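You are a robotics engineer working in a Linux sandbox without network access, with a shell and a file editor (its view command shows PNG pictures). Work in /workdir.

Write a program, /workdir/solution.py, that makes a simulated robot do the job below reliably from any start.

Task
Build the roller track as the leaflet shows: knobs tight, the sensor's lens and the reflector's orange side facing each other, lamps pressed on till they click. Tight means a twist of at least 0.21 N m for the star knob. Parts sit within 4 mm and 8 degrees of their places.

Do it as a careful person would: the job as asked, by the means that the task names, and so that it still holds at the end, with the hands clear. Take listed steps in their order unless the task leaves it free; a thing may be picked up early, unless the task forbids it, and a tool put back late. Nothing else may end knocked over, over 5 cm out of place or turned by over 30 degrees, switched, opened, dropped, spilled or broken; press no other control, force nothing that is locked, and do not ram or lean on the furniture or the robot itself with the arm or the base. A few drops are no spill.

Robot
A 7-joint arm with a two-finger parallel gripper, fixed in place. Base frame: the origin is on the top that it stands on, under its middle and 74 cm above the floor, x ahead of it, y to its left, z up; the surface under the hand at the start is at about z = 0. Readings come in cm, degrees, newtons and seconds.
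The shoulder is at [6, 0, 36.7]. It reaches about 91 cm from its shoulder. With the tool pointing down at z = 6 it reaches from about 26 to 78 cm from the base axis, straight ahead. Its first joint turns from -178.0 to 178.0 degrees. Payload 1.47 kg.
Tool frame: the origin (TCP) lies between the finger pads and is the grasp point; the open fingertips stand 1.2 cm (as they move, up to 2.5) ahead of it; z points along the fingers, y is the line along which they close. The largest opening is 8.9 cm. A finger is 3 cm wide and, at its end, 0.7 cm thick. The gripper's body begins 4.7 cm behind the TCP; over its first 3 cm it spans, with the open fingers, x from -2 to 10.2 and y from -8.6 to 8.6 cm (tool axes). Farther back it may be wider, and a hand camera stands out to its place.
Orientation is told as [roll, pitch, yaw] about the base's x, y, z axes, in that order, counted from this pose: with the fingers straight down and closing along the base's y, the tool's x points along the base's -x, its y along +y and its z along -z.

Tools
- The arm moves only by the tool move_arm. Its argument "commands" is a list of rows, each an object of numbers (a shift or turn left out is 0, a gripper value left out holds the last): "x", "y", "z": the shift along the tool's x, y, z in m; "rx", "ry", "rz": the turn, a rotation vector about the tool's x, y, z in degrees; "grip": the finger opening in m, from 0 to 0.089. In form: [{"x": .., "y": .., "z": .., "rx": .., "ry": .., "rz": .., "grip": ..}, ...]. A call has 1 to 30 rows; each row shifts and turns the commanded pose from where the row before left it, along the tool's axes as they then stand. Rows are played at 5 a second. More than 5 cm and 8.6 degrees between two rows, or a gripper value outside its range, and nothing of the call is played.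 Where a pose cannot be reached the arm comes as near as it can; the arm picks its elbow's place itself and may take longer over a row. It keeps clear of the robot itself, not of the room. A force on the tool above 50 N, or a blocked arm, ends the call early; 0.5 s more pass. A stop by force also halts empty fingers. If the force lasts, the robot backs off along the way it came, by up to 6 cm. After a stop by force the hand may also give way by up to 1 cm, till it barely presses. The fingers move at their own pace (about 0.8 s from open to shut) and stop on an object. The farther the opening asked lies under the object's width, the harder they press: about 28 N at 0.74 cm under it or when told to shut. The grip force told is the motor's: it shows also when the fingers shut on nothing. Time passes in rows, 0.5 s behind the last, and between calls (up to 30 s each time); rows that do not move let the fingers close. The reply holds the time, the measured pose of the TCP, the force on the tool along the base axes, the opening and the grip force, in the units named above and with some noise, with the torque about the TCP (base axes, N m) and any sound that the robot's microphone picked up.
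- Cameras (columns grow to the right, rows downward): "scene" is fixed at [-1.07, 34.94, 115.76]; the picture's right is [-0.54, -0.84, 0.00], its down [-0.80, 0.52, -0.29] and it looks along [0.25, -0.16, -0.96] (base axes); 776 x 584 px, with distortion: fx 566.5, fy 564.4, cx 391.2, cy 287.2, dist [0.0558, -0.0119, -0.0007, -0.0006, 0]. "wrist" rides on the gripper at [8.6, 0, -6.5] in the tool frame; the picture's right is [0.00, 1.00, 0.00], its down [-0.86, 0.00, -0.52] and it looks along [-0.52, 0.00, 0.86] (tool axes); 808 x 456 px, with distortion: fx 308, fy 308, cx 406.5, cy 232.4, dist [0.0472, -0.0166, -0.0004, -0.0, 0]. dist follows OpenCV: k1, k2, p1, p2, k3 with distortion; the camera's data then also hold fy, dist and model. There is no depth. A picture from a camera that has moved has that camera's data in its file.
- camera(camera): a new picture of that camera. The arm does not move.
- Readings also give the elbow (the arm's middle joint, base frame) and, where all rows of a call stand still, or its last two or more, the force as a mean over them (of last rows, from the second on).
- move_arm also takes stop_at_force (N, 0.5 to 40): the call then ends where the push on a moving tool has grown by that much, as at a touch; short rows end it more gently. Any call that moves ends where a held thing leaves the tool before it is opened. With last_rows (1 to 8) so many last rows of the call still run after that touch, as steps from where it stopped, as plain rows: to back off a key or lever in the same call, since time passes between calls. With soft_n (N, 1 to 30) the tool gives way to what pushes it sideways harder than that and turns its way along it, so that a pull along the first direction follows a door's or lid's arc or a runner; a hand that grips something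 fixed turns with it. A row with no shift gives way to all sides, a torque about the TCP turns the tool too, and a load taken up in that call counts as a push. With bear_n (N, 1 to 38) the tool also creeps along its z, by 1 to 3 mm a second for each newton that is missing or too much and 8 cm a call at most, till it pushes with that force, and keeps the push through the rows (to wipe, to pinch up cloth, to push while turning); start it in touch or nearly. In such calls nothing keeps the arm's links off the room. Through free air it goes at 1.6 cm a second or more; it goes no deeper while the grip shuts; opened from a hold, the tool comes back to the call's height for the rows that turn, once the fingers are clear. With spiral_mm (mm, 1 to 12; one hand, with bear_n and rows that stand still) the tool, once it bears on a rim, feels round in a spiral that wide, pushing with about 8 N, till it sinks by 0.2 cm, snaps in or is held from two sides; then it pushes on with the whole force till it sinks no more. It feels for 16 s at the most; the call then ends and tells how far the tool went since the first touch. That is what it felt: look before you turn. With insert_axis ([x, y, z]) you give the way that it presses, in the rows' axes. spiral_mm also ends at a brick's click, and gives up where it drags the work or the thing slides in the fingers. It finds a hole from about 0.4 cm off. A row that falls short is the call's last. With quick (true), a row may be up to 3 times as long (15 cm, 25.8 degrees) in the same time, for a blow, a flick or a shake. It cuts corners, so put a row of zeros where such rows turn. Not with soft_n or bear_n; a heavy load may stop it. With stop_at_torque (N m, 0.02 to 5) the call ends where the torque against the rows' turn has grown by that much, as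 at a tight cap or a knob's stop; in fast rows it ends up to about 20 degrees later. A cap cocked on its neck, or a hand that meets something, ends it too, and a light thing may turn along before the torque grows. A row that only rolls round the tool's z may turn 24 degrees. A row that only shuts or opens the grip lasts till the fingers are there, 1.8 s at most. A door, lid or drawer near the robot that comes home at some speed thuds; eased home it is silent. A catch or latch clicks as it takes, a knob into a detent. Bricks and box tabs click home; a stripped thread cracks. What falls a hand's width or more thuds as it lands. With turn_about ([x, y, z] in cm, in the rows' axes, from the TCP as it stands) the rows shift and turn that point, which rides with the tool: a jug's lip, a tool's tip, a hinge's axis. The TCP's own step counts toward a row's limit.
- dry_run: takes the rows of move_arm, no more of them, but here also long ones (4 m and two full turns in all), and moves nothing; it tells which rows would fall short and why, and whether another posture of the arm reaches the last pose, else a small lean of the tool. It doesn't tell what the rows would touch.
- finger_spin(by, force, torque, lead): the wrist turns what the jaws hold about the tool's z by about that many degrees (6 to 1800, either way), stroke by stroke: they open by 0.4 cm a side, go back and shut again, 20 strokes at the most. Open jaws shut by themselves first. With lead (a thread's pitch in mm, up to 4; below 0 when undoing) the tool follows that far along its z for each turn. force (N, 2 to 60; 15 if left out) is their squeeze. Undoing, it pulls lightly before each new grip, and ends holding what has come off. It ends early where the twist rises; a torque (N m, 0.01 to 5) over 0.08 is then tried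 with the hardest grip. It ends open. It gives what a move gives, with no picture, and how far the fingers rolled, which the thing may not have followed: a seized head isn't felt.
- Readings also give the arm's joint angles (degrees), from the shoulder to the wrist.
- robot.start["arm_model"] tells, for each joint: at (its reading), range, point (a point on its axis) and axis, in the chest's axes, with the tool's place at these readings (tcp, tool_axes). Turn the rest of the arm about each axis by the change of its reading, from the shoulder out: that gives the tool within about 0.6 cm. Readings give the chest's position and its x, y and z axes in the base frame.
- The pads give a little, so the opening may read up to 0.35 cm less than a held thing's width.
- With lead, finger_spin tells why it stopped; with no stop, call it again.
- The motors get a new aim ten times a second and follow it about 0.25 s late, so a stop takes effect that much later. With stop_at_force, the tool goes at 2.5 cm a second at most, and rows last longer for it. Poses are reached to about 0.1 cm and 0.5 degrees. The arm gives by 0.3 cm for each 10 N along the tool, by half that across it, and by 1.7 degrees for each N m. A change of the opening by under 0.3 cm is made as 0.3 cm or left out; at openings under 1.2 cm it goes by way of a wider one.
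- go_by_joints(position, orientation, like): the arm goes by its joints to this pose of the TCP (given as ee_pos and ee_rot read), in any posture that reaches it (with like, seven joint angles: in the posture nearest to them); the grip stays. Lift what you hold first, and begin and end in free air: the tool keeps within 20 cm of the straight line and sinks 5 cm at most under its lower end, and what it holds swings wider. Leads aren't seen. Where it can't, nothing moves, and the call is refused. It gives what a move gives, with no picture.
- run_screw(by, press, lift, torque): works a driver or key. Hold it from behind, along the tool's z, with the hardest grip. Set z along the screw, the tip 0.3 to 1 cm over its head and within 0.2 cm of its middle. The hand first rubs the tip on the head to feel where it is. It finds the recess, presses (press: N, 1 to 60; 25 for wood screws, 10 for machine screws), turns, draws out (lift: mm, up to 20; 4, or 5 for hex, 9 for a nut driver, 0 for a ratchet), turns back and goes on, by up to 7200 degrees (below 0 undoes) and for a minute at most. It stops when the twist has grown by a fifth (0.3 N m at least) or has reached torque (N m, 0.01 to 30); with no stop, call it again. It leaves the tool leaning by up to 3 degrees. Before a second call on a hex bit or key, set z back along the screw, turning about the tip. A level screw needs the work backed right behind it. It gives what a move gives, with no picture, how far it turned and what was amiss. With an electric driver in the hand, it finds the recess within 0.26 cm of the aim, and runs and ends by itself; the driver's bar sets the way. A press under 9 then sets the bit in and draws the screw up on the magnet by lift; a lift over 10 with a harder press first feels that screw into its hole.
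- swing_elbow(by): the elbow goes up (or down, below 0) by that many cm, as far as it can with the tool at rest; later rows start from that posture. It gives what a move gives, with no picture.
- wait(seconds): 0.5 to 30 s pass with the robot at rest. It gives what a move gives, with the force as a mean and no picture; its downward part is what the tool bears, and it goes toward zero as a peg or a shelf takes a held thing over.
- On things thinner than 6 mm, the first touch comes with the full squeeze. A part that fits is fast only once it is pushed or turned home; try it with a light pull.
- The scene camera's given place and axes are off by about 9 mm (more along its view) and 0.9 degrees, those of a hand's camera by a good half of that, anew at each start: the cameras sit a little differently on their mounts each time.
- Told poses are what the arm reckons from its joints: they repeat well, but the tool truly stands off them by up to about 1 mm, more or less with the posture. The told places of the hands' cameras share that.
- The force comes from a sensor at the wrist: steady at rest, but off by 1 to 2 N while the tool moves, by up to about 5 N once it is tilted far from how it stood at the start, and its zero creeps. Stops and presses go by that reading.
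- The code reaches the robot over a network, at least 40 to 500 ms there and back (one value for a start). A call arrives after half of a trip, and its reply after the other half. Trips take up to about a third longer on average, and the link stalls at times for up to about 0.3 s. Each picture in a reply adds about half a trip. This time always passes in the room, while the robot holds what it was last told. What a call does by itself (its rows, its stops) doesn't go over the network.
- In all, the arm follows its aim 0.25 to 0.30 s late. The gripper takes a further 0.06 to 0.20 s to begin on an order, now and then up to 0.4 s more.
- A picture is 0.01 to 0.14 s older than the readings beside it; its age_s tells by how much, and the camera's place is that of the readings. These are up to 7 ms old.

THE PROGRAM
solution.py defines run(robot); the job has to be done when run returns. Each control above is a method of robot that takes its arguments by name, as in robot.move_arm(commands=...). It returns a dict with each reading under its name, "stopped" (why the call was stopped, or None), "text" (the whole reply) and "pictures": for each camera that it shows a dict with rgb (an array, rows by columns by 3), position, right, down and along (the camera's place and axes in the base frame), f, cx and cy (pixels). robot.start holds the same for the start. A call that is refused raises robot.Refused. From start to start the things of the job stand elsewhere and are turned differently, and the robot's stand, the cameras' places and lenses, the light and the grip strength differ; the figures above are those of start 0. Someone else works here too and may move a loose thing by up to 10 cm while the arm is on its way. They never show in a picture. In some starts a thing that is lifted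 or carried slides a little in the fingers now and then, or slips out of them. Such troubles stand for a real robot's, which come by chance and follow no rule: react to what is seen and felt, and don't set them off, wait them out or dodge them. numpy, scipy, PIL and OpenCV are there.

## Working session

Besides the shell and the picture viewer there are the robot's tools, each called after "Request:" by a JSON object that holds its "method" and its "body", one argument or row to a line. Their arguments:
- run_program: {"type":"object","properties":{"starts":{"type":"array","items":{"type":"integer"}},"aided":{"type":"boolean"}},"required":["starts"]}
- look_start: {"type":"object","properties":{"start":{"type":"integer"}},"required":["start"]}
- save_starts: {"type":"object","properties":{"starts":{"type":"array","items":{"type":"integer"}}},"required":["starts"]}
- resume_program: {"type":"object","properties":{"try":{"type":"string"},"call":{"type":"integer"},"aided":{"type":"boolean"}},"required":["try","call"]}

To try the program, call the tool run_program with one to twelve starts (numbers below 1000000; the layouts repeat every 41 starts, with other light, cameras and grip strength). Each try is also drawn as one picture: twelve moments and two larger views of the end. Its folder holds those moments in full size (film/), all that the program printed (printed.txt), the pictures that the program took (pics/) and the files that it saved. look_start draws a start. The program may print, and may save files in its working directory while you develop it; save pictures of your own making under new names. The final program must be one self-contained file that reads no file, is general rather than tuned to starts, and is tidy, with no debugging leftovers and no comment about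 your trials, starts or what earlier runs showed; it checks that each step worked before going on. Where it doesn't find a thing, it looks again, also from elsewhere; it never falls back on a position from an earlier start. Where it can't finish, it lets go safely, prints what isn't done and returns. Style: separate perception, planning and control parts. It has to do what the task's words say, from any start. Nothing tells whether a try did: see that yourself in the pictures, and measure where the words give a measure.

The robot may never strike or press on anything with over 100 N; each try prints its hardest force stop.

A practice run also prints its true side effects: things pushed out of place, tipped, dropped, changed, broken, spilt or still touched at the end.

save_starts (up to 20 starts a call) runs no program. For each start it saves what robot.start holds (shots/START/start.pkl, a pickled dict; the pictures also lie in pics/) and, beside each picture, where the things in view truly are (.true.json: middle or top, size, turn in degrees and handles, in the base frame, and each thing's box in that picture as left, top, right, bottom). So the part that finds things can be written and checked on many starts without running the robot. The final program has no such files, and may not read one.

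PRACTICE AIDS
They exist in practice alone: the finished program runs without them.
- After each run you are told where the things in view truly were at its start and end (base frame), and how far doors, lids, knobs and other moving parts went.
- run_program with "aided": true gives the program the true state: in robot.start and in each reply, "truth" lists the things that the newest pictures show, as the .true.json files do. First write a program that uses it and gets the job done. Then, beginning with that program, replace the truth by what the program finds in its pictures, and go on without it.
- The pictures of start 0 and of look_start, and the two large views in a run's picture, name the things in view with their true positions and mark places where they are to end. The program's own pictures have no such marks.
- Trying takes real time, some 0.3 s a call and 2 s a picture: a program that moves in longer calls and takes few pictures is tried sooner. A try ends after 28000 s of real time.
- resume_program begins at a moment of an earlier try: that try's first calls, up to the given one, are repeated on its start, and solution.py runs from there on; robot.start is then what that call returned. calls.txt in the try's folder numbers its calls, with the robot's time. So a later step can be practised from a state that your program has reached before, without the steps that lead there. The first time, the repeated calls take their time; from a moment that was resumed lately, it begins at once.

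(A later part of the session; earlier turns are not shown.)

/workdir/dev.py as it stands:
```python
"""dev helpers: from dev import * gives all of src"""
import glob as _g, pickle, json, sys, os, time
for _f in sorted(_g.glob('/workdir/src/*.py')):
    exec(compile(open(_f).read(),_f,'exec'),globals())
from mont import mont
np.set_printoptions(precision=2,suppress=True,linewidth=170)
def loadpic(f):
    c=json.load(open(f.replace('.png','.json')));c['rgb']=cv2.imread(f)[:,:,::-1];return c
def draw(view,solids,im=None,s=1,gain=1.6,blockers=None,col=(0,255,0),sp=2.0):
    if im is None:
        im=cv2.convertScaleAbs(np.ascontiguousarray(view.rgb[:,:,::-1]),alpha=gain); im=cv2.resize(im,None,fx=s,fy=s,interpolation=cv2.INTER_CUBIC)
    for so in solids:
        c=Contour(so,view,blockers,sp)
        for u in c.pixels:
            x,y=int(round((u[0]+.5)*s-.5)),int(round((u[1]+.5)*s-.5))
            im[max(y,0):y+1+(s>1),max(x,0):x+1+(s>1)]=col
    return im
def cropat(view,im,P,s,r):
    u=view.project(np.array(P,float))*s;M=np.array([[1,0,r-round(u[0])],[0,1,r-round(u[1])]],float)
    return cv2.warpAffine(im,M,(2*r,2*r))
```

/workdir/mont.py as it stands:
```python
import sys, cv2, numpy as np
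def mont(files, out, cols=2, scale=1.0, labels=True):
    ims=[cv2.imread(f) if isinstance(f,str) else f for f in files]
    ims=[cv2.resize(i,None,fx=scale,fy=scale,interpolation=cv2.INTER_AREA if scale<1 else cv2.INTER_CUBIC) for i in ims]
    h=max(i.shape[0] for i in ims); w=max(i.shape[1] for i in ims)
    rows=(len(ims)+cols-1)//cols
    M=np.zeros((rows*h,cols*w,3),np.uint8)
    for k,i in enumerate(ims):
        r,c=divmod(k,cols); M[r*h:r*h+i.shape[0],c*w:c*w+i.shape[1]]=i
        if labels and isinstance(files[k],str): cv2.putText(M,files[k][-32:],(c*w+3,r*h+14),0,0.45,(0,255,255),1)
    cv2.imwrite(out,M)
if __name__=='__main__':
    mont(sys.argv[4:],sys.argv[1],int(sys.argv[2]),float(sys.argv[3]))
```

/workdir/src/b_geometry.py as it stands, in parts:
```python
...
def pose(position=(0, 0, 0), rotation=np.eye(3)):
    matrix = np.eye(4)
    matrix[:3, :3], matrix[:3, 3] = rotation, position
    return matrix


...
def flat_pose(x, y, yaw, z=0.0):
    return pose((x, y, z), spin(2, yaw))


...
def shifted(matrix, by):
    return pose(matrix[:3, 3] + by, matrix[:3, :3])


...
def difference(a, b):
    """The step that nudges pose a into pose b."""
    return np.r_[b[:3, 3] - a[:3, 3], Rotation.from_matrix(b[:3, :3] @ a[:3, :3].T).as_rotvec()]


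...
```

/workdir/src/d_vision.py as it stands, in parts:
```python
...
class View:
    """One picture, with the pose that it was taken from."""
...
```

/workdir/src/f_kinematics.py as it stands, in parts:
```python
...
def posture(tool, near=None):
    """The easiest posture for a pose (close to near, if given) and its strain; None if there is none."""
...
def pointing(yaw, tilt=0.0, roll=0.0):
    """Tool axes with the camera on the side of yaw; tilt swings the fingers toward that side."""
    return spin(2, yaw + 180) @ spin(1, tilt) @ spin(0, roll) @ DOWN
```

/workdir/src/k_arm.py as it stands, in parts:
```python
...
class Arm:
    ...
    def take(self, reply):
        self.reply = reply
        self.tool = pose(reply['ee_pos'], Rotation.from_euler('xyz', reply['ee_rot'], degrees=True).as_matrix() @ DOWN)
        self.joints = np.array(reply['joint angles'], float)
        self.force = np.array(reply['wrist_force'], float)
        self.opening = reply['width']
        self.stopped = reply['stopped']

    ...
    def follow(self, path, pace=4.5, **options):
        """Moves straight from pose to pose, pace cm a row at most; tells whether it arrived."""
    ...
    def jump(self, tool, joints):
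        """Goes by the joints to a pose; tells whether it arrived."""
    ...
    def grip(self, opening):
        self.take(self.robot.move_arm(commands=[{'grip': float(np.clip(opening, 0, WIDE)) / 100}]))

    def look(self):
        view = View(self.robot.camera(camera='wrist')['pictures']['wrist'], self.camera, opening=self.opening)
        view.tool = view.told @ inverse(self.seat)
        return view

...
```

Request:
{"method": "run_program", "body": {
  "starts": [4,5,6,12,19,22],
  "aided": true
}}

```text
start 4: the program ran to its end; ended at 18 s after 15 calls; force stops 0; side effects: none; picture: runs/008_start4/film.png
truly, at the start (base frame, cm): steel roller middle [36.2, 33.4, 1.2], turned 166.0 degrees; steel roller middle [43.1, 20.6, 2.4], turned -45.0 degrees; steel roller middle [49.1, 14.7, 2.4], turned -45.0 degrees; steel roller middle [52.1, 11.7, 2.4], turned -45.0 degrees; steel roller middle [58.1, 5.8, 2.4], turned -45.0 degrees; steel roller middle [73.9, -11.8, 1.2], turned -178.0 degrees; brake roller middle [27.8, 10.8, 1.2], turned 42.0 degrees; brake roller middle [55.1, 8.8, 2.4], turned -45.0 degrees; end stop middle [63.5, 0.5, 4.3], turned -45.0 degrees; guide rail middle [14.7, -38.6, 1.2], turned -44.0 degrees; guide rail middle [8.4, -39.8, 1.2], turned -45.0 degrees; parcel sensor middle [-17.3, -44.8, 4.0], turned 135.0 degrees; reflector middle [24.7, -57.8, 4.0], turned -25.0 degrees; star knob middle [-13.0, -28.8, 1.5], turned 160.0 degrees; star knob middle [22.4, -17.9, 1.5], turned 116.0 degrees; star knob middle [30.0, -41.1, 1.5], turned 3.0 degrees
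truly, at the end (base frame, cm): steel roller middle [36.2, 33.4, 1.2], turned 166.0 degrees; steel roller middle [43.1, 20.6, 2.4], turned -45.0 degrees; steel roller middle [49.1, 14.7, 2.4], turned -45.0 degrees; steel roller middle [52.1, 11.7, 2.4], turned -45.0 degrees; steel roller middle [58.1, 5.8, 2.4], turned -45.0 degrees; steel roller middle [73.9, -11.8, 1.2], turned -178.0 degrees; brake roller middle [27.8, 10.8, 1.2], turned 42.0 degrees; brake roller middle [55.1, 8.8, 2.4], turned -45.0 degrees; end stop middle [63.5, 0.5, 4.3], turned -45.0 degrees; guide rail middle [14.7, -38.6, 1.2], turned -44.0 degrees; guide rail middle [8.4, -39.8, 1.2], turned -45.0 degrees; parcel sensor middle [-17.3, -44.8, 4.0], turned 135.0 degrees; reflector middle [24.7, -57.8, 4.0], turned -25.0 degrees; star knob middle [-13.0, -28.8, 1.5], turned 160.0 degrees; star knob middle [22.4, -17.9, 1.5], turned 116.0 degrees; star knob middle [30.0, -41.1, 1.5], turned 3.0 degrees
75 True [ 75.02 -67.56  -0.09 167.38  -0.09  43.18   0.  ] 0.6478490345477161 [ 74.3 -67.7   0.5 167.6   1.2  42.9  -1. ] [-0.02  0.05  0.01  0.31 -0.    0.16] 4.5 4
45 True [ 45.05 -35.38  -0.1  148.57  -0.06  35.8    0.  ] 1.0905457269619184e-05 [ 50.8 -35.5  -5.6 148.3  -5.8  36.5   4.2] [ 0.01 -0.13 -0.06 -0.28  0.28 -0.1 ] 6.6 7
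15 True [ 15.02 -67.56  -0.09 167.38  -0.09  43.18   0.  ] 0.6478490345477161 [ 26.4 -68.8 -10.  167.2 -17.7  44.8  13.2] [-0.07  0.02  0.07 -0.08 -0.33 -0.22] 8.5 11
-15 True [-14.95 -35.38  -0.1  148.57  -0.06  35.8    0.  ] 1.0905457269611708e-05 [  8.5 -37.5 -21.4 147.6 -23.1  38.5  17. ] [ 0.13 -0.05 -0.05 -0.06  0.12  0.15] 10.7 15
-45 True [-44.98 -67.56  -0.09 167.38  -0.09  43.18   0.  ] 0.6478490345477161 [-20.1 -71.6 -20.6 165.6 -34.4  50.9  25.6] [-0.04  0.12 -0.04  0.31 -0.03  0.08] 12.8 19
-75 True [-74.95 -35.38  -0.1  148.57  -0.06  35.8    0.  ] 1.0905457269626913e-05 [-30.9 -45.2 -37.3 145.7 -43.   46.9  31.9] [-0.05 -0.03  0.14 -0.12  0.06 -0.15] 14.9 23
-105 True [-104.98  -67.56   -0.09  167.38   -0.09   43.18    0.  ] 0.6478490345477161 [-44.5 -89.9 -34.8 161.7 -64.   79.9  48.6] [ 0.01 -0.01 -0.14 -0.25 -0.18  0.18] 17.4 27

start 5: the program ran to its end; ended at 26 s after 15 calls; force stops 0; side effects: none; picture: runs/008_start5/film.png
truly, at the start (base frame, cm): steel roller middle [25.5, 50.1, 1.2], turned 0.0 degrees; steel roller middle [33.4, 49.8, 2.4], turned 2.0 degrees; steel roller middle [41.8, 50.2, 2.4], turned 2.0 degrees; steel roller middle [37.7, 36.3, 1.2], turned 85.0 degrees; steel roller middle [54.4, 50.7, 2.4], turned 2.0 degrees; steel roller middle [58.6, 50.9, 2.4], turned 2.0 degrees; brake roller middle [37.6, 50.0, 2.4], turned 2.0 degrees; brake roller middle [50.2, 50.6, 2.4], turned 2.0 degrees; end stop middle [62.0, 51.1, 4.3], turned 2.0 degrees; guide rail middle [49.3, 13.4, 1.2], turned 92.0 degrees; guide rail middle [35.5, -17.9, 1.2], turned 0.0 degrees; parcel sensor middle [32.2, -4.3, 4.0], turned 4.0 degrees; reflector middle [55.7, -23.4, 4.0], turned 103.0 degrees; star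 knob middle [13.9, -31.2, 1.5], turned 40.0 degrees; star knob middle [43.1, -12.2, 1.5], turned 4.0 degrees; star knob middle [26.7, 5.8, 1.5], turned -106.0 degrees
truly, at the end (base frame, cm): steel roller middle [25.5, 50.1, 1.2], turned 0.0 degrees; steel roller middle [33.4, 49.8, 2.4], turned 2.0 degrees; steel roller middle [41.8, 50.2, 2.4], turned 2.0 degrees; steel roller middle [37.7, 36.3, 1.2], turned 85.0 degrees; steel roller middle [54.4, 50.7, 2.4], turned 2.0 degrees; steel roller middle [58.6, 50.9, 2.4], turned 2.0 degrees; brake roller middle [37.6, 50.0, 2.4], turned 2.0 degrees; brake roller middle [50.2, 50.6, 2.4], turned 2.0 degrees; end stop middle [62.0, 51.1, 4.3], turned 2.0 degrees; guide rail middle [49.3, 13.4, 1.2], turned 92.0 degrees; guide rail middle [35.5, -17.9, 1.2], turned 0.0 degrees; parcel sensor middle [32.2, -4.3, 4.0], turned 4.0 degrees; reflector middle [55.7, -23.4, 4.0], turned 103.0 degrees; star knob middle [13.9, -31.2, 1.5], turned 40.0 degrees; star knob middle [43.1, -12.2, 1.5], turned 4.0 degrees; star knob middle [26.7, 5.8, 1.5], turned -106.0 degrees
75 True [ 74.96 -67.6    0.17 167.43   0.16  43.17   0.  ] 0.6536051303922591 [ 75.6 -67.6  -0.2 167.4  -0.9  43.1   0.9] [-0.03  0.01 -0.   -0.02 -0.08 -0.06] 6.0 5
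45 True [ 44.9  -35.4    0.18 148.62   0.11  35.78   0.  ] 3.6688717731947746e-05 [ 54.2 -35.6  -8.6 148.3  -8.8  36.5   6.7] [ 0.01 -0.03 -0.06 -0.03  0.39 -0.05] 9.0 10
15 True [ 14.96 -67.6    0.17 167.43   0.16  43.17   0.  ] 0.6536051303922591 [ 27.8 -68.9 -11.6 167.2 -19.4  44.9  14.1] [ 0.02 -0.   -0.03  0.15 -0.27  0.26] 11.8 14
-15 True [-15.1  -35.4    0.18 148.62   0.11  35.78   0.  ] 3.668871773196234e-05 [ 11.2 -38.7 -23.4 147.6 -26.1  39.4  19.7] [-0.05 -0.    0.08 -0.03 -0.1  -0.2 ] 14.9 19
-45 True [-45.04 -67.6    0.17 167.43   0.16  43.17   0.  ] 0.6536051303922591 [-18.  -72.1 -21.8 165.4 -37.3  51.7  28. ] [-0.02 -0.02  0.02 -0.07 -0.07 -0.1 ] 17.9 23
-75 True [-75.1  -35.4    0.18 148.62   0.11  35.78   0.  ] 3.6688717731934336e-05 [-28.4 -46.1 -38.8 145.4 -44.7  48.   33. ] [ 0.15  0.    0.08 -0.02  0.08  0.35] 21.6 28
-105 True [-105.04  -67.6     0.17  167.43    0.16   43.17    0.  ] 0.6536051303922591 [-45.  -88.5 -34.1 161.4 -63.2  79.3  48.7] [-0.02 -0.    0.05  0.16  0.2  -0.18] 25.6 33

start 6: the program ran to its end; ended at 18 s after 15 calls; force stops 0; side effects: none; picture: runs/008_start6/film.png
truly, at the start (base frame, cm): steel roller middle [9.9, 53.2, 1.2], turned 148.0 degrees; steel roller middle [31.1, 51.6, 2.4], turned 2.0 degrees; steel roller middle [39.5, 51.9, 2.4], turned 2.0 degrees; steel roller middle [19.9, 36.2, 1.2], turned -94.0 degrees; steel roller middle [52.1, 52.3, 2.4], turned 2.0 degrees; steel roller middle [56.3, 52.5, 2.4], turned 2.0 degrees; brake roller middle [35.3, 51.7, 2.4], turned 2.0 degrees; brake roller middle [47.0, 28.4, 1.2], turned 1.0 degrees; end stop middle [59.7, 52.6, 4.3], turned 2.0 degrees; guide rail middle [35.7, -12.2, 1.2], turned -2.0 degrees; guide rail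 middle [35.5, -17.9, 1.2], turned 0.0 degrees; parcel sensor middle [49.1, -39.3, 4.0], turned 179.0 degrees; reflector middle [51.9, -27.7, 4.0], turned -52.0 degrees; star knob middle [38.5, -4.7, 1.5], turned 94.0 degrees; star knob middle [37.4, -40.7, 1.5], turned 41.0 degrees; star knob middle [50.5, -2.8, 1.5], turned -127.0 degrees
truly, at the end (base frame, cm): steel roller middle [9.9, 53.2, 1.2], turned 148.0 degrees; steel roller middle [31.1, 51.6, 2.4], turned 2.0 degrees; steel roller middle [39.5, 51.9, 2.4], turned 2.0 degrees; steel roller middle [19.9, 36.2, 1.2], turned -94.0 degrees; steel roller middle [52.1, 52.3, 2.4], turned 2.0 degrees; steel roller middle [56.3, 52.5, 2.4], turned 2.0 degrees; brake roller middle [35.3, 51.7, 2.4], turned 2.0 degrees; brake roller middle [47.0, 28.4, 1.2], turned 1.0 degrees; end stop middle [59.7, 52.6, 4.3], turned 2.0 degrees; guide rail middle [35.7, -12.2, 1.2], turned -2.0 degrees; guide rail middle [35.5, -17.9, 1.2], turned 0.0 degrees; parcel sensor middle [49.1, -39.3, 4.0], turned 179.0 degrees; reflector middle [51.9, -27.7, 4.0], turned -52.0 degrees; star knob middle [38.5, -4.7, 1.5], turned 94.0 degrees; star knob middle [37.4, -40.7, 1.5], turned 41.0 degrees; star knob middle [50.5, -2.8, 1.5], turned -127.0 degrees
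75 True [ 74.98 -67.74   0.1  167.48   0.09  43.26   0.  ] 0.6593551691882019 [ 75.3 -67.8  -0.2 167.7  -0.6  43.    0.7] [ 0.01 -0.02 -0.05  0.08 -0.1  -0.16] 4.0 4
45 True [ 44.94 -35.5    0.1  148.69   0.06  35.81   0.  ] 1.1717387264851455e-05 [ 53.7 -35.7  -8.  148.5  -8.5  36.2   6.4] [ 0.02  0.05 -0.03  0.05  0.19  0.  ] 6.0 7
15 True [ 14.98 -67.74   0.1  167.48   0.09  43.26   0.  ] 0.6593551691882019 [ 27.6 -68.6 -11.1 166.7 -18.9  45.4  13.8] [ 0.02 -0.03  0.1  -0.18  0.05  0.18] 8.0 11
-15 True [-15.06 -35.5    0.1  148.69   0.06  35.81   0.  ] 1.1717387264862795e-05 [ 11.1 -38.7 -23.4 147.8 -25.6  39.1  19. ] [ 0.02  0.12  0.01  0.11 -0.24  0.2 ] 10.6 14
-45 True [-45.02 -67.74   0.1  167.48   0.09  43.26   0.  ] 0.659355169188202 [-18.3 -72.2 -21.3 165.5 -36.9  51.9  27.9] [-0.01  0.08  0.02 -0.18  0.04 -0.22] 13.5 18
-75 True [-75.06 -35.5    0.1  148.69   0.06  35.81   0.  ] 1.1717387264842385e-05 [-28.3 -46.4 -39.2 145.6 -45.2  48.2  33.3] [-0.11 -0.07 -0.04  0.1   0.03 -0.  ] 15.5 21
-105 True [-105.02  -67.74    0.1   167.48    0.09   43.26    0.  ] 0.6593551691882019 [-45.1 -89.  -34.2 161.6 -63.2  79.2  48.4] [ 0.02  0.02  0.05 -0.08  0.1   0.04] 17.7 24

start 12: the program ran to its end; ended at 26 s after 15 calls; force stops 0; side effects: none; picture: runs/008_start12/film.png
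truly, at the start (base frame, cm): steel roller middle [9.9, 48.4, 1.2], turned 17.0 degrees; steel roller middle [33.0, 21.4, 1.2], turned 129.0 degrees; steel roller middle [34.4, 53.0, 2.4], turned 4.0 degrees; steel roller middle [38.6, 53.3, 2.4], turned 4.0 degrees; steel roller middle [47.0, 53.9, 2.4], turned 4.0 degrees; steel roller middle [61.0, 50.9, 1.2], turned 4.0 degrees; brake roller middle [30.2, 52.7, 2.4], turned 4.0 degrees; brake roller middle [42.8, 53.6, 2.4], turned 4.0 degrees; end stop middle [54.6, 54.4, 4.3], turned 4.0 degrees; guide rail middle [29.1, -10.3, 1.2], turned -3.0 degrees; guide rail middle [34.3, -17.9, 1.2], turned 1.0 degrees; parcel sensor middle [30.6, -39.3, 4.0], turned 120.0 degrees; reflector middle [31.6, -28.6, 5.2], turned 135.0 degrees; star knob middle [37.3, 2.3, 1.5], turned 165.0 degrees; star knob middle [55.2, -24.7, 1.5], turned -150.0 degrees; star knob middle [38.1, -19.3, 2.3], turned 86.0 degrees
truly, at the end (base frame, cm): steel roller middle [9.9, 48.4, 1.2], turned 17.0 degrees; steel roller middle [33.0, 21.4, 1.2], turned 129.0 degrees; steel roller middle [34.4, 53.0, 2.4], turned 4.0 degrees; steel roller middle [38.6, 53.3, 2.4], turned 4.0 degrees; steel roller middle [47.0, 53.9, 2.4], turned 4.0 degrees; steel roller middle [61.0, 50.9, 1.2], turned 4.0 degrees; brake roller middle [30.2, 52.7, 2.4], turned 4.0 degrees; brake roller middle [42.8, 53.6, 2.4], turned 4.0 degrees; end stop middle [54.6, 54.4, 4.3], turned 4.0 degrees; guide rail middle [29.1, -10.3, 1.2], turned -3.0 degrees; guide rail middle [34.3, -17.9, 1.2], turned 1.0 degrees; parcel sensor middle [30.6, -39.3, 4.0], turned 120.0 degrees; reflector middle [31.6, -28.6, 5.2], turned 135.0 degrees; star knob middle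 [14.8, -37.1, 1.5], turned 29.0 degrees; star knob middle [37.3, 2.3, 1.5], turned 165.0 degrees; star knob middle [55.2, -24.7, 1.5], turned -150.0 degrees
75 True [ 74.98 -67.6    0.1  167.43   0.09  43.17   0.  ] 0.6533507725480597 [ 75.8 -67.5  -0.6 167.3  -1.3  43.5   1. ] [ 0.   -0.05  0.01 -0.23 -0.1  -0.02] 5.2 4
45 True [ 44.94 -35.4    0.1  148.62   0.07  35.78   0.  ] 1.2662574238618924e-05 [ 52.9 -35.6  -7.2 148.6  -7.7  35.8   6.1] [-0.01  0.07 -0.06  0.25  0.11 -0.14] 8.8 9
15 True [ 14.98 -67.6    0.1  167.43   0.09  43.17   0.  ] 0.6533507725480597 [ 28.2 -68.4 -11.8 166.6 -19.4  45.4  14.1] [0.02 0.02 0.01 0.1  0.23 0.32] 12.4 13
-15 True [-15.06 -35.4    0.1  148.62   0.07  35.78   0.  ] 1.2662574238627086e-05 [ 11.2 -38.7 -23.6 147.6 -26.3  39.2  19.7] [ 0.02 -0.07  0.12 -0.16 -0.27 -0.15] 15.5 17
-45 True [-45.02 -67.6    0.1  167.43   0.09  43.17   0.  ] 0.6533507725480597 [-18.  -72.4 -22.  165.6 -37.1  51.8  27.9] [-0.01  0.1  -0.07  0.1  -0.24 -0.02] 18.4 22
-75 True [-75.06 -35.4    0.1  148.62   0.07  35.78   0.  ] 1.2662574238610718e-05 [-28.4 -46.2 -39.  145.2 -44.9  48.3  33.1] [-0.08 -0.11  0.17 -0.02  0.08 -0.05] 21.4 26
-105 True [-105.02  -67.6     0.1   167.43    0.09   43.17    0.  ] 0.6533507725480597 [-45.1 -88.9 -34.4 161.8 -63.7  78.9  48.5] [ 0.07 -0.07 -0.04 -0.34  0.26  0.08] 25.4 30

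start 19: the program ran to its end; ended at 19 s after 15 calls; force stops 0; side effects: none; picture: runs/008_start19/film.png
truly, at the start (base frame, cm): steel roller middle [19.0, 43.5, 2.4], turned 0.0 degrees; steel roller middle [9.8, 45.7, 1.2], turned -147.0 degrees; steel roller middle [10.8, 27.9, 1.2], turned -90.0 degrees; steel roller middle [32.1, 17.0, 1.2], turned 54.0 degrees; steel roller middle [44.2, 43.5, 2.4], turned 0.0 degrees; steel roller middle [48.4, 43.5, 2.4], turned 0.0 degrees; brake roller middle [27.4, 43.5, 2.4], turned 0.0 degrees; brake roller middle [55.0, 45.8, 1.2], turned -6.0 degrees; end stop middle [51.8, 43.5, 4.3], turned 0.0 degrees; guide rail middle [36.9, -16.9, 1.2], turned 2.0 degrees; guide rail middle [35.5, -22.9, 1.2], turned 0.0 degrees; parcel sensor middle [27.0, -42.1, 1.0], turned -98.0 degrees; reflector middle [20.5, -40.3, 4.0], turned -166.0 degrees; star knob middle [45.2, -33.7, 2.7], turned 45.0 degrees; star knob middle [39.1, -34.1, 2.7], turned -139.0 degrees; star knob middle [52.8, -40.2, 1.5], turned -1.0 degrees
truly, at the end (base frame, cm): steel roller middle [19.0, 43.5, 2.4], turned 0.0 degrees; steel roller middle [9.8, 45.7, 1.2], turned -147.0 degrees; steel roller middle [10.8, 27.9, 1.2], turned -90.0 degrees; steel roller middle [32.1, 17.0, 1.2], turned 54.0 degrees; steel roller middle [44.2, 43.5, 2.4], turned 0.0 degrees; steel roller middle [48.4, 43.5, 2.4], turned 0.0 degrees; brake roller middle [27.4, 43.5, 2.4], turned 0.0 degrees; brake roller middle [55.0, 45.8, 1.2], turned -6.0 degrees; end stop middle [51.8, 43.5, 4.3], turned 0.0 degrees; guide rail middle [36.9, -16.9, 1.2], turned 2.0 degrees; guide rail middle [35.5, -22.9, 1.2], turned 0.0 degrees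; parcel sensor middle [27.0, -42.1, 1.0], turned -98.0 degrees; reflector middle [20.5, -40.3, 4.0], turned -166.0 degrees; star knob middle [45.2, -33.7, 2.7], turned 45.0 degrees; star knob middle [13.6, -39.2, 1.5], turned -72.0 degrees; star knob middle [39.1, -34.1, 2.7], turned -139.0 degrees
75 True [ 74.97 -68.01   0.14 167.62   0.13  43.39   0.  ] 0.6753564601524844 [ 75.2 -68.1  -0.1 167.6  -0.3  43.6   0.4] [-0.02 -0.04  0.03 -0.08  0.1  -0.14] 4.0 3
45 True [ 44.92 -35.68   0.14 148.85   0.09  35.83   0.  ] 2.429974979914542e-05 [ 53.6 -35.9  -7.8 148.7  -8.8  36.    6.5] [ 0.02  0.07 -0.01 -0.05 -0.19  0.1 ] 6.2 7
15 True [ 14.97 -68.01   0.14 167.62   0.13  43.39   0.  ] 0.6753564601524844 [ 27.4 -68.9 -11.1 167.1 -18.6  45.4  13.7] [-0.   -0.03 -0.04  0.13  0.14  0.02] 8.2 11
-15 True [-15.08 -35.68   0.14 148.85   0.09  35.83   0.  ] 2.429974979915831e-05 [ 10.6 -39.1 -22.9 148.2 -25.9  39.   19.5] [-0.05  0.1   0.05 -0.1  -0.38  0.  ] 10.9 14
-45 True [-45.03 -68.01   0.14 167.62   0.13  43.39   0.  ] 0.6753564601524845 [-18.2 -71.5 -21.4 165.  -36.5  52.   27.5] [ 0.11 -0.04  0.07  0.11  0.45  0.02] 13.8 19
-75 True [-75.08 -35.68   0.14 148.85   0.09  35.83   0.  ] 2.4299749799132978e-05 [-29.7 -45.9 -38.3 145.9 -44.3  47.4  32.7] [-0.11 -0.09 -0.06 -0.02  0.08 -0.05] 15.9 23
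-105 True [-105.03  -68.01    0.14  167.62    0.13   43.39    0.  ] 0.6753564601524844 [-44.3 -90.1 -34.3 161.9 -63.6  80.3  48.7] [ 0.03  0.06 -0.09 -0.12 -0.05  0.16] 18.4 27

start 22: the program ran to its end; ended at 16 s after 15 calls; force stops 0; side effects: none; picture: runs/008_start22/film.png
truly, at the start (base frame, cm): steel roller middle [12.1, 37.4, 1.7], turned 98.0 degrees; steel roller middle [23.6, 39.3, 2.4], turned 5.0 degrees; steel roller middle [32.0, 40.1, 2.4], turned 5.0 degrees; steel roller middle [36.1, 40.5, 2.4], turned 5.0 degrees; steel roller middle [59.3, 41.5, 1.2], turned 2.0 degrees; steel roller middle [48.7, 41.7, 2.4], turned 5.0 degrees; brake roller middle [27.8, 39.7, 2.4], turned 5.0 degrees; brake roller middle [40.3, 40.9, 2.4], turned 5.0 degrees; end stop middle [52.1, 42.0, 4.3], turned 5.0 degrees; guide rail middle [38.0, -21.2, 1.2], turned -2.0 degrees; guide rail middle [35.5, -27.9, 1.2], turned 0.0 degrees; reflector middle [49.7, -31.9, 4.0], turned 12.0 degrees; star knob middle [43.1, -37.3, 2.7], turned 159.0 degrees; star knob middle [52.2, -42.0, 1.3], turned 26.0 degrees; star knob middle [48.1, -6.7, 1.5], turned -129.0 degrees; star knob middle [29.9, -6.4, 1.5], turned -17.0 degrees
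truly, at the end (base frame, cm): steel roller middle [12.1, 37.4, 1.7], turned 98.0 degrees; steel roller middle [23.6, 39.3, 2.4], turned 5.0 degrees; steel roller middle [32.0, 40.1, 2.4], turned 5.0 degrees; steel roller middle [36.1, 40.5, 2.4], turned 5.0 degrees; steel roller middle [59.3, 41.5, 1.2], turned 2.0 degrees; steel roller middle [48.7, 41.7, 2.4], turned 5.0 degrees; brake roller middle [27.8, 39.7, 2.4], turned 5.0 degrees; brake roller middle [40.3, 40.9, 2.4], turned 5.0 degrees; end stop middle [52.1, 42.0, 4.3], turned 5.0 degrees; guide rail middle [38.0, -21.2, 1.2], turned -2.0 degrees; guide rail middle [35.5, -27.9, 1.2], turned 0.0 degrees; parcel sensor middle [22.7, -37.9, 5.2], turned -19.0 degrees; reflector middle [49.7, -31.9, 4.0], turned 12.0 degrees; star knob middle [43.1, -37.3, 2.7], turned 159.0 degrees; star knob middle [52.2, -42.0, 1.3], turned 26.0 degrees; star knob middle [48.1, -6.7, 1.5], turned -129.0 degrees
75 True [ 75.01 -67.79  -0.03 167.47  -0.03  43.32   0.  ] 0.6575211264876397 [ 75.5 -67.8  -0.6 167.4  -0.9  43.5   0.7] [-0.   -0.02  0.01 -0.08  0.1  -0.04] 4.8 4
45 True [ 45.02 -35.54  -0.04 148.68  -0.02  35.86   0.  ] 1.5429960158415646e-06 [ 54.2 -35.8  -8.6 148.5  -9.   36.2   6.2] [ 0.06 -0.01 -0.01 -0.06 -0.06  0.45] 6.7 8
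15 True [ 15.01 -67.79  -0.03 167.47  -0.03  43.32   0.  ] 0.6575211264876397 [ 27.8 -69.6 -11.2 167.3 -19.2  45.6  14.7] [-0.2   0.03  0.02  0.36 -0.11 -0.36] 8.5 11
-15 True [-14.98 -35.54  -0.04 148.68  -0.02  35.86   0.  ] 1.5429960158386784e-06 [ 11.3 -38.4 -23.6 147.3 -26.1  39.9  19.4] [-0.01 -0.09  0.04 -0.09  0.33 -0.1 ] 10.2 14
-45 True [-44.99 -67.79  -0.03 167.47  -0.03  43.32   0.  ] 0.6575211264876397 [-17.9 -72.7 -22.1 165.7 -37.5  51.9  28. ] [-0.    0.1  -0.09 -0.1  -0.32  0.12] 11.9 18
-75 True [-74.98 -35.54  -0.04 148.68  -0.02  35.86   0.  ] 1.5429960158444691e-06 [-28.5 -46.2 -38.8 145.3 -44.7  48.4  32.8] [-0.01 -0.04  0.06  0.15  0.22  0.2 ] 13.7 22
-105 True [-104.99  -67.79   -0.03  167.47   -0.03   43.32    0.  ] 0.6575211264876397 [-45.5 -89.7 -34.3 162.1 -63.3  79.2  48.5] [ 0.06  0.1  -0.12 -0.27 -0.25 -0.06] 15.8 25
```

```bash
cd /workdir; ls runs; for d in runs/*; do echo $d $(stat -c %y $d/printed.txt | cut -c12-19); done
```

```text
002_start1
004_start0
005_start0
006_start0
007_start0
008_start12
008_start19
008_start22
008_start4
008_start5
008_start6
runs/002_start1
runs/004_start0 20:19:22
runs/005_start0 20:23:31
runs/006_start0 20:28:45
runs/007_start0 20:32:55
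runs/008_start12 20:51:22
runs/008_start19 20:50:52
runs/008_start22 20:50:50
runs/008_start4 20:50:55
runs/008_start5 20:51:00
runs/008_start6 20:51:13stat: cannot statx 'runs/002_start1/printed.txt': No such file or directory
```

```bash
cd /workdir
cat > xp.py <<'E'
from dev import *
F0=flat_pose(32.53,13.81,0)
class XP:
    def __init__(s,robot): s.a=Arm(robot);s.r=robot;s.t=time.time()
    def log(s,tag,T=None):
        a=s.a;e='' if T is None else difference(T,a.tool)*[1,1,1,57,57,57]
        snd=[l for l in a.reply['text'].split('\n') if not re.match(r'(t:|ee_|wrist_force|moment|width|gripper_force|joint|elbow|chest)',l)]
        print(tag,e,'F',a.force,'M',a.reply['moment'],'w',a.opening,a.reply['gripper_force'],a.stopped or '',' | '.join(snd)[:300],'t',a.reply['t'])
    def up(s,z=36):
        T=s.a.tool.copy();T[2,3]=z;s.a.follow([T])
    def over(s,T,z=36):
        s.up(z);H=T.copy();H[2,3]=z;q,e=posture(H);ok=s.a.jump(H,q)
        if not ok: print('jump failed',q,e)
    def pick(s,T,w,back=6,shut=0):
        P=T@pose((0,0,-back));s.over(P);s.a.grip(w);s.a.follow([P]);s.a.look();s.a.follow([T],pace=1.5,stop_at_force=10);s.log('at grip',T);s.a.grip(shut);s.log('shut',T)
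        s.a.follow([shifted(T,(0,0,4))],pace=1);s.a.look();s.log('lifted')
    def lower(s,T,above=2,extra=.15,force=4):
        P=shifted(T,(0,0,above));s.over(P);s.a.follow([P]);s.log('pre',P);s.a.follow([P]);s.log('pre2',P);s.a.look()
        s.a.follow([shifted(T,(0,0,-extra))],pace=.15,stop_at_force=force);s.log('down',T)
    def free(s,w,back=6):
        s.a.grip(w);s.log('open');s.a.follow([s.a.tool@pose((0,0,-back))],pace=2);s.a.look()
    def call(s,tag,T,name,**kw):
        s.a.take(getattr(s.r,name)(**kw));s.log(tag,T)
    def truth(s,name):
        t=s.r.camera(camera='wrist').get('truth',[])
        t=t['things'] if isinstance(t,dict) else t
        print('  truth',[(x['centre'],x['yaw'],x['tilt']) for x in t if name in x['name']])
E
cat > solution.py <<'E'
import sys
sys.path.insert(0,'/workdir')
from xp import *
def run(robot):
    x=XP(robot);a=x.a
    for k,(c,off) in enumerate((((32.1,51.7),(0,0)),((40.5,51.0),(0,.28)),((44.7,50.6),(.35,0)))):
        x.pick(pose((c[0],c[1],2.4+1.7),pointing(85)),3.2)
        T=F0@pose((off[0],ROLLER_SLOTS[k]+off[1],5.1+1.7),pointing(0))
        x.lower(T)
        if a.tool[2,3]>T[2,3]+.3:
            x.call('spiral',T,'move_arm',commands=[{}]*2,bear_n=6,spiral_mm=5)
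        x.free(3.4);x.truth('steel')
    x.pick(pose((60.6,49.2,7.8+0.2),pointing(85)),2.5)
    T=F0@pose((0,STOP_SLOT,3+7+.2),pointing(0));x.lower(T,above=4)
    if a.tool[2,3]>T[2,3]+.3:
        x.call('spiral',T,'move_arm',commands=[{}]*2,bear_n=6,spiral_mm=5)
    x.free(2.5);x.truth('stop')
    G=pose((2.1,0,0.7+2.45),pointing(90))
    x.pick(flat_pose(35.5,-11.7-.5,90)@G,2.0)
    T=F0@flat_pose(-10,1.7,0,6)@G;x.lower(T,above=2)
    x.free(2.0);x.truth('rail')
E
```

```text
(no output)
```

Request:
{"method": "run_program", "body": {
  "starts": [0],
  "aided": true
}}

```text
start 0: the program crashed; ended at 101 s after 60 calls; force stops 0; side effects: none; picture: runs/009_start0/film.png
truly, at the start (base frame, cm): steel roller middle [21.5, 42.9, 1.2], turned 27.0 degrees; steel roller middle [32.1, 51.7, 2.4], turned -5.0 degrees; steel roller middle [40.5, 51.0, 2.4], turned -5.0 degrees; steel roller middle [44.7, 50.6, 2.4], turned -5.0 degrees; steel roller middle [53.0, 49.8, 2.4], turned -5.0 degrees; steel roller middle [57.2, 49.5, 2.4], turned -5.0 degrees; brake roller middle [36.3, 51.3, 2.4], turned -5.0 degrees; brake roller middle [48.8, 50.2, 2.4], turned -5.0 degrees; end stop middle [60.6, 49.2, 4.3], turned -5.0 degrees; guide rail middle [35.5, -11.7, 1.2], turned 0.0 degrees; guide rail middle [34.1, -18.2, 1.2], turned 1.0 degrees; parcel sensor middle [20.2, -33.4, 5.2], turned -61.0 degrees; reflector middle [28.4, -28.3, 5.2], turned 174.0 degrees; star knob middle [38.9, -31.0, 2.7], turned -119.0 degrees; star knob middle [14.6, -25.6, 2.7], turned 64.0 degrees; star knob middle [57.5, -13.9, 1.5], turned -133.0 degrees
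truly, at the end (base frame, cm): steel roller middle [21.5, 42.9, 1.2], turned 27.0 degrees; steel roller middle [32.3, 31.8, 5.3], turned -90.0 degrees; steel roller middle [32.5, 27.3, 5.3], turned -90.0 degrees; steel roller middle [32.7, 22.6, 5.3], turned -90.0 degrees; steel roller middle [53.0, 49.8, 2.4], turned -5.0 degrees; steel roller middle [57.2, 49.5, 2.4], turned -5.0 degrees; brake roller middle [36.3, 51.3, 2.4], turned -5.0 degrees; brake roller middle [48.8, 50.2, 2.4], turned -5.0 degrees; end stop middle [60.6, 49.2, 4.3], turned -5.0 degrees; guide rail middle [35.5, -11.7, 1.2], turned 0.0 degrees; guide rail middle [34.1, -18.2, 1.2], turned 1.0 degrees; parcel sensor middle [20.2, -33.4, 5.2], turned -61.0 degrees; reflector middle [28.4, -28.3, 5.2], turned 174.0 degrees; star knob middle [14.6, -25.6, 2.7], turned 64.0 degrees; leaflet middle [64.1, 13.7, 13.3], turned -90.0 degrees
hut [-0.08 -0.08 -0.05  0.02  0.2  -0.1 ] F [ 0.7  0.5 -0.1] M [0.07, 0.03, 0.08] w 2.48 28.0  mean force: [0.24, 0.35, 0.26] t 82.8
lifted  F [ 0.2  0.3 -1.8] M [-0.04, 0.04, 0.0] w 2.48 27.7   t 84.4
pre [-0.1  -0.1   0.03 -0.1  -0.    0.1 ] F [-0.2  0.2 -1.4] M [-0.03, -0.04, 0.0] w 2.48 28.0   t 90.8
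pre2 [-0.07 -0.04 -0.06 -0.2   0.1  -0.1 ] F [-2.3 -1.  -0.6] M [-0.09, -0.05, -0.11] w 2.48 28.2   t 91.6
down [-0.08 -0.01  1.91 -0.2   0.1   0.1 ] F [-1.5 -0.4 -1. ] M [-0.03, 0.04, -0.05] w 2.44 27.6 stopped in row 3: the force on the tool changed by as much as was asked; the commanded pose now lies on the row's line, as far along as the tool got stopped in row 3: the force on the tool changed by as much as was asked; the commanded pose now lies on the row's line, as far along as the tool got t 92.8
spiral [-0.39  0.13  0.45 -0.1  -1.69  0.2 ] F [ 0.   1.5 -1.9] M [0.0, 0.05, -0.1] w 2.44 27.7 stopped in row 2: it sank and bears again, or is held from two sides; the commanded pose is now the measured one mean force: [-1.81, 0.28, 1.7] | the tool went since the first touch: [-0.29, 0.12, -1.37] | stopped in row 2: it sank and bears again, or is held from two sides; the commanded pose is now the measured one t 96.4
open  F [ 0.1  0.2 -0.1] M [-0.03, 0.02, 0.0] w 3.4 0.0  mean force: [0.07, 0.42, -0.42] t 97.6
  truth [([21.5, 42.9, 1.2], 27.0, 70), ([32.3, 31.8, 5.3], -90.0, 0), ([32.5, 27.3, 5.3], -90.0, 0), ([32.7, 22.6, 5.3], -90.0, 0), ([53.0, 49.8, 2.4], -5.0, 0), ([57.2, 49.5, 2.4], -5.0, 0)]
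Traceback (most recent call last):
  File "solution.py", line 13, in run
    x.pick(pose((60.6,49.2,7.8+0.2),pointing(85)),2.5)
    ~~~~~~^^^^^^^^^^^^^^^^^^^^^^^^^^^^^^^^^^^^^^^^^^^^
  File "/workdir/xp.py", line 15, in pick
    P=T@pose((0,0,-back));s.over(P);s.a.grip(w);s.a.follow([P]);s.a.look();s.a.follow([T],pace=1.5,stop_at_force=10);s.log('at grip',T);s.a.grip(shut);s.log('shut',T)
                          ~~~~~~^^^
  File "/workdir/xp.py", line 12, in over
    s.up(z);H=T.copy();H[2,3]=z;q,e=posture(H);ok=s.a.jump(H,q)
                                                  ~~~~~~~~^^^^^
  File "/workdir/src/k_arm.py", line 58, in jump
    like=joints.tolist()))
         ^^^^^^^^^^^^^
AttributeError: 'NoneType' object has no attribute 'tolist'
```

```bash
cd /workdir; cat runs/009_start0/printed.txt | cut -c1-330
```

```text
at grip [-0.03  0.    0.07  0.12  0.19  0.1 ] F [0.1 0.3 0. ] M [-0.05, 0.02, 0.01] w 3.2 0.0   t 10.4
shut [-0.03  0.    0.08  0.12  0.19  0.  ] F [0.2 0.4 0.1] M [0.08, 0.0, 0.0] w 2.48 28.2  mean force: [0.25, 0.22, 0.22] t 11.6
lifted  F [ 0.4  0.5 -1.9] M [-0.07, 0.06, 0.0] w 2.48 28.3   t 13.0
pre [-0.06  0.07  0.07  0.2  -0.   -0.2 ] F [ 0.1  0.6 -2.1] M [-0.06, 0.02, 0.01] w 2.48 28.0   t 19.2
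pre2 [ 0.   -0.03 -0.01  0.2  -0.   -0.2 ] F [-0.1  0.  -1.6] M [0.0, -0.01, 0.01] w 2.48 27.9   t 20.0
down [-0.05  0.1   0.69 -0.1   0.2   0.2 ] F [ 0.2  1.9 -2.4] M [-0.01, 0.08, 0.14] w 2.48 28.0 stopped in row 11: the force on the tool changed by as much as was asked; the commanded pose now lies on the row's line, as far along as the tool got stopped in row 11: the force on the tool changed by as much as was asked; the comman
spiral [-0.27  0.18  0.19 -0.7   0.1  -0.4 ] F [-1.8  1.9  3.1] M [-0.04, -0.08, 0.09] w 2.48 27.4  mean force: [0.63, 0.69, 3.88] | the tool went since the first touch: [-0.33, 0.07, -0.08] t 40.4
open  F [-0.1  0.2 -0.2] M [-0.03, -0.01, 0.0] w 3.4 0.0  mean force: [0.27, 0.35, -0.28] t 41.8
  truth [([21.5, 42.9, 1.2], 27.0, 70), ([32.3, 31.8, 5.3], -90.0, 0), ([40.5, 51.0, 2.4], -5.0, 0), ([44.7, 50.6, 2.4], -5.0, 0), ([53.0, 49.8, 2.4], -5.0, 0), ([57.2, 49.5, 2.4], -5.0, 0)]
at grip [0.01 0.05 0.06 0.21 0.08 0.  ] F [1.  1.1 0.1] M [-0.05, -0.02, -0.02] w 3.07 0.1   t 53.7
shut [-0.01  0.05  0.01  0.21  0.08  0.  ] F [-0.3  0.3  0.5] M [-0.12, 0.05, -0.03] w 2.44 28.7  mean force: [0.22, 0.36, 0.23] t 54.9
lifted  F [ 0.3  0.  -1.8] M [-0.01, 0.05, 0.0] w 2.44 28.2   t 56.3
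pre [ 0.    0.14  0.06  0.1  -0.1   0.  ] F [-0.1  0.1 -1.4] M [-0.01, -0.01, 0.0] w 2.44 28.5   t 62.8
pre2 [-0.09  0.05 -0.02  0.1  -0.1   0.  ] F [ 0.   0.1 -1.7] M [-0.02, 0.0, 0.0] w 2.44 27.7   t 63.5
down [ 0.04 -0.06  0.24  0.1  -0.1   0.2 ] F [-0.1 -0.6 -1.9] M [-0.05, -0.04, 0.07] w 2.48 27.9 stopped in row 15: the force on the tool changed by as much as was asked; the commanded pose now lies on the row's line, as far along as the tool got stopped in row 15: the force on the tool changed by as much as was asked; the comma
open  F [-0.1  0.3 -0.1] M [-0.05, -0.02, -0.01] w 3.4 0.0  mean force: [-0.01, -0.18, -0.6] t 68.2
  truth [([21.5, 42.9, 1.2], 27.0, 70), ([32.3, 31.8, 5.3], -90.0, 0), ([32.5, 27.3, 5.3], -90.0, 0), ([44.7, 50.6, 2.4], -5.0, 0), ([53.0, 49.8, 2.4], -5.0, 0), ([57.2, 49.5, 2.4], -5.0, 0)]
at grip [-0.09 -0.08 -0.06  0.02  0.2  -0.1 ] F [0.2 0.3 0.2] M [-0.06, 0.03, -0.01] w 3.07 0.0   t 81.6
shut [-0.08 -0.08 -0.05  0.02  0.2  -0.1 ] F [ 0.7  0.5 -0.1] M [0.07, 0.03, 0.08] w 2.48 28.0  mean force: [0.24, 0.35, 0.26] t 82.8
lifted  F [ 0.2  0.3 -1.8] M [-0.04, 0.04, 0.0] w 2.48 27.7   t 84.4
pre [-0.1  -0.1   0.03 -0.1  -0.    0.1 ] F [-0.2  0.2 -1.4] M [-0.03, -0.04, 0.0] w 2.48 28.0   t 90.8
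pre2 [-0.07 -0.04 -0.06 -0.2   0.1  -0.1 ] F [-2.3 -1.  -0.6] M [-0.09, -0.05, -0.11] w 2.48 28.2   t 91.6
down [-0.08 -0.01  1.91 -0.2   0.1   0.1 ] F [-1.5 -0.4 -1. ] M [-0.03, 0.04, -0.05] w 2.44 27.6 stopped in row 3: the force on the tool changed by as much as was asked; the commanded pose now lies on the row's line, as far along as the tool got stopped in row 3: the force on the tool changed by as much as was asked; the command
spiral [-0.39  0.13  0.45 -0.1  -1.69  0.2 ] F [ 0.   1.5 -1.9] M [0.0, 0.05, -0.1] w 2.44 27.7 stopped in row 2: it sank and bears again, or is held from two sides; the commanded pose is now the measured one mean force: [-1.81, 0.28, 1.7] | the tool went since the first touch: [-0.29, 0.12, -1.37] | stopped in row 2: it sank an
open  F [ 0.1  0.2 -0.1] M [-0.03, 0.02, 0.0] w 3.4 0.0  mean force: [0.07, 0.42, -0.42] t 97.6
  truth [([21.5, 42.9, 1.2], 27.0, 70), ([32.3, 31.8, 5.3], -90.0, 0), ([32.5, 27.3, 5.3], -90.0, 0), ([32.7, 22.6, 5.3], -90.0, 0), ([53.0, 49.8, 2.4], -5.0, 0), ([57.2, 49.5, 2.4], -5.0, 0)]
Traceback (most recent call last):
  File "solution.py", line 13, in run
    x.pick(pose((60.6,49.2,7.8+0.2),pointing(85)),2.5)
    ~~~~~~^^^^^^^^^^^^^^^^^^^^^^^^^^^^^^^^^^^^^^^^^^^^
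  File "/workdir/xp.py", line 15, in pick
    P=T@pose((0,0,-back));s.over(P);s.a.grip(w);s.a.follow([P]);s.a.look();s.a.follow([T],pace=1.5,stop_at_force=10);s.log('at grip',T);s.a.grip(shut);s.log('shut',T)
                          ~~~~~~^^^
  File "/workdir/xp.py", line 12, in over
    s.up(z);H=T.copy();H[2,3]=z;q,e=posture(H);ok=s.a.jump(H,q)
                                                  ~~~~~~~~^^^^^
  File "/workdir/src/k_arm.py", line 58, in jump
    like=joints.tolist()))
         ^^^^^^^^^^^^^
AttributeError: 'NoneType' object has no attribute 'tolist'
```

```bash
cd /workdir; python3 - <<'E'
s=open('xp.py').read()
s=s.replace("""        s.up(z);H=T.copy();H[2,3]=z;q,e=posture(H);ok=s.a.jump(H,q)""","""        s.up(z);H=T.copy();H[2,3]=z
        while posture(H)[0] is None and H[2,3]>0: H[2,3]-=2
        q,e=posture(H);ok=s.a.jump(H,q)""")
s=s.replace("T=s.a.tool.copy();T[2,3]=z;s.a.follow([T])","""T=s.a.tool.copy();T[2,3]=z
        while posture(T)[0] is None and T[2,3]>0: T[2,3]-=2
        s.a.follow([T])""")
s=s.replace("force=4","force=7").replace("a.stopped or '',","")
s=s.replace("[:300]","[:260].replace('the commanded pose','cp').replace('the force on the tool changed by as much as was asked','FORCE')")
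open('xp.py','w').write(s)
E
cat > solution.py <<'E'
import sys
sys.path.insert(0,'/workdir')
from xp import *
def run(robot):
    x=XP(robot);a=x.a
    x.over(pose((35,10,20),pointing(0)));
    T=pose((35,10,20),pointing(0));a.jump(T,posture(T)[0]);x.log('jump',T)
    rng=np.random.default_rng(0)
    for d in ((3,0,0),(0,0,0),(.1,0,0),(.1,0,0),(-.1,0,0),(0,3,0),(0,.05,0),(0,0,-3),(0,0,-.1),(0,0,-1),(0,0,-1),(-3,-3,5)):
        T=shifted(T,d);v=T[:3,:3].T@np.array(d)/100
        x.call(str(d),T,'move_arm',commands=[dict(x=float(v[0])/2,y=float(v[1])/2,z=float(v[2])/2)]*2)
        if abs(sum(d))==3: x.call('wait',T,'wait',seconds=1.0)
    x.pick(pose((60.6,49.2,7.8+0.2),pointing(85)),2.5)
    T=F0@pose((0,STOP_SLOT,3+7+.2),pointing(0));x.lower(T,above=4)
    if a.tool[2,3]>T[2,3]+.4:
        x.call('spiral',T,'move_arm',commands=[{}]*2,bear_n=6,spiral_mm=5)
    x.free(2.5);x.truth('stop')
    G=pose((2.1,0,0.7+2.45),pointing(90))
    x.pick(flat_pose(35.5,-11.7-.5,90)@G,2.0)
    T=F0@flat_pose(-10,1.7,0,6)@G;x.lower(T,above=2)
    x.free(2.0);x.truth('rail')
    G=pose((2.1,0,0.7+2.45),pointing(-90))
    x.pick(flat_pose(34.1,-18.2-.5,91)@G,2.0)
    T=F0@flat_pose(10,1.7,180,6)@G;x.lower(T,above=2)
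    x.free(2.0);x.truth('rail')
E
cat runs/009_start0/calls.txt | tail -4
```

```text
57 99.0 s move_arm
58 99.1 s camera
59 99.1 s camera
60 101.0 s move_arm
```

Request:
{"method": "resume_program", "body": {
  "try": "009_start0",
  "call": 60,
  "aided": true
}}

```text
start 0: the program crashed; ended at 101 s after 0 calls; force stops 0; side effects: none; picture: runs/010_start0/film.png
truly, at the start (base frame, cm): steel roller middle [21.5, 42.9, 1.2], turned 27.0 degrees; steel roller middle [32.1, 51.7, 2.4], turned -5.0 degrees; steel roller middle [40.5, 51.0, 2.4], turned -5.0 degrees; steel roller middle [44.7, 50.6, 2.4], turned -5.0 degrees; steel roller middle [53.0, 49.8, 2.4], turned -5.0 degrees; steel roller middle [57.2, 49.5, 2.4], turned -5.0 degrees; brake roller middle [36.3, 51.3, 2.4], turned -5.0 degrees; brake roller middle [48.8, 50.2, 2.4], turned -5.0 degrees; end stop middle [60.6, 49.2, 4.3], turned -5.0 degrees; guide rail middle [35.5, -11.7, 1.2], turned 0.0 degrees; guide rail middle [34.1, -18.2, 1.2], turned 1.0 degrees; parcel sensor middle [20.2, -33.4, 5.2], turned -61.0 degrees; reflector middle [28.4, -28.3, 5.2], turned 174.0 degrees; star knob middle [38.9, -31.0, 2.7], turned -119.0 degrees; star knob middle [14.6, -25.6, 2.7], turned 64.0 degrees; star knob middle [57.5, -13.9, 1.5], turned -133.0 degrees
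truly, at the end (base frame, cm): steel roller middle [21.5, 42.9, 1.2], turned 27.0 degrees; steel roller middle [32.3, 31.8, 5.3], turned -90.0 degrees; steel roller middle [32.5, 27.3, 5.3], turned -90.0 degrees; steel roller middle [32.7, 22.6, 5.3], turned -90.0 degrees; steel roller middle [53.0, 49.8, 2.4], turned -5.0 degrees; steel roller middle [57.2, 49.5, 2.4], turned -5.0 degrees; brake roller middle [36.3, 51.3, 2.4], turned -5.0 degrees; brake roller middle [48.8, 50.2, 2.4], turned -5.0 degrees; end stop middle [60.6, 49.2, 4.3], turned -5.0 degrees; guide rail middle [35.5, -11.7, 1.2], turned 0.0 degrees; guide rail middle [34.1, -18.2, 1.2], turned 1.0 degrees; parcel sensor middle [20.2, -33.4, 5.2], turned -61.0 degrees; reflector middle [28.4, -28.3, 5.2], turned 174.0 degrees; star knob middle [14.6, -25.6, 2.7], turned 64.0 degrees; leaflet middle [64.1, 13.7, 13.3], turned -90.0 degrees
Traceback (most recent call last):
  File "solution.py", line 5, in run
    x=XP(robot);a=x.a
  File "/workdir/xp.py", line 4, in __init__
    def __init__(s,robot): s.a=Arm(robot);s.r=robot;s.t=time.time()
                               ~~~^^^^^^^
  File "/workdir/src/k_arm.py", line 19, in __init__
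    self.seat = inverse(self.tool) @ View(robot.start['pictures']['wrist'], self.camera).told
                                          ~~~~~~~~~~~~~~~~~~~~~~~^^^^^^^^^
KeyError: 'wrist'
```

```bash
cd /workdir; sed -i "s/View(robot.start\['pictures'\]\['wrist'\], self.camera).told/View(self.picture(), self.camera).told/" src/k_arm.py
python3 - <<'E'
s=open('src/k_arm.py').read()
s=s.replace("""    def look(self):
        view = View(self.robot.camera(camera='wrist')['pictures']['wrist'], self.camera, opening=self.opening)""","""    def picture(self):
        return self.robot.camera(camera='wrist')['pictures']['wrist']

    def look(self):
        view = View(self.picture(), self.camera, opening=self.opening)""")
open('src/k_arm.py','w').write(s)
E
```

```text
(no output)
```

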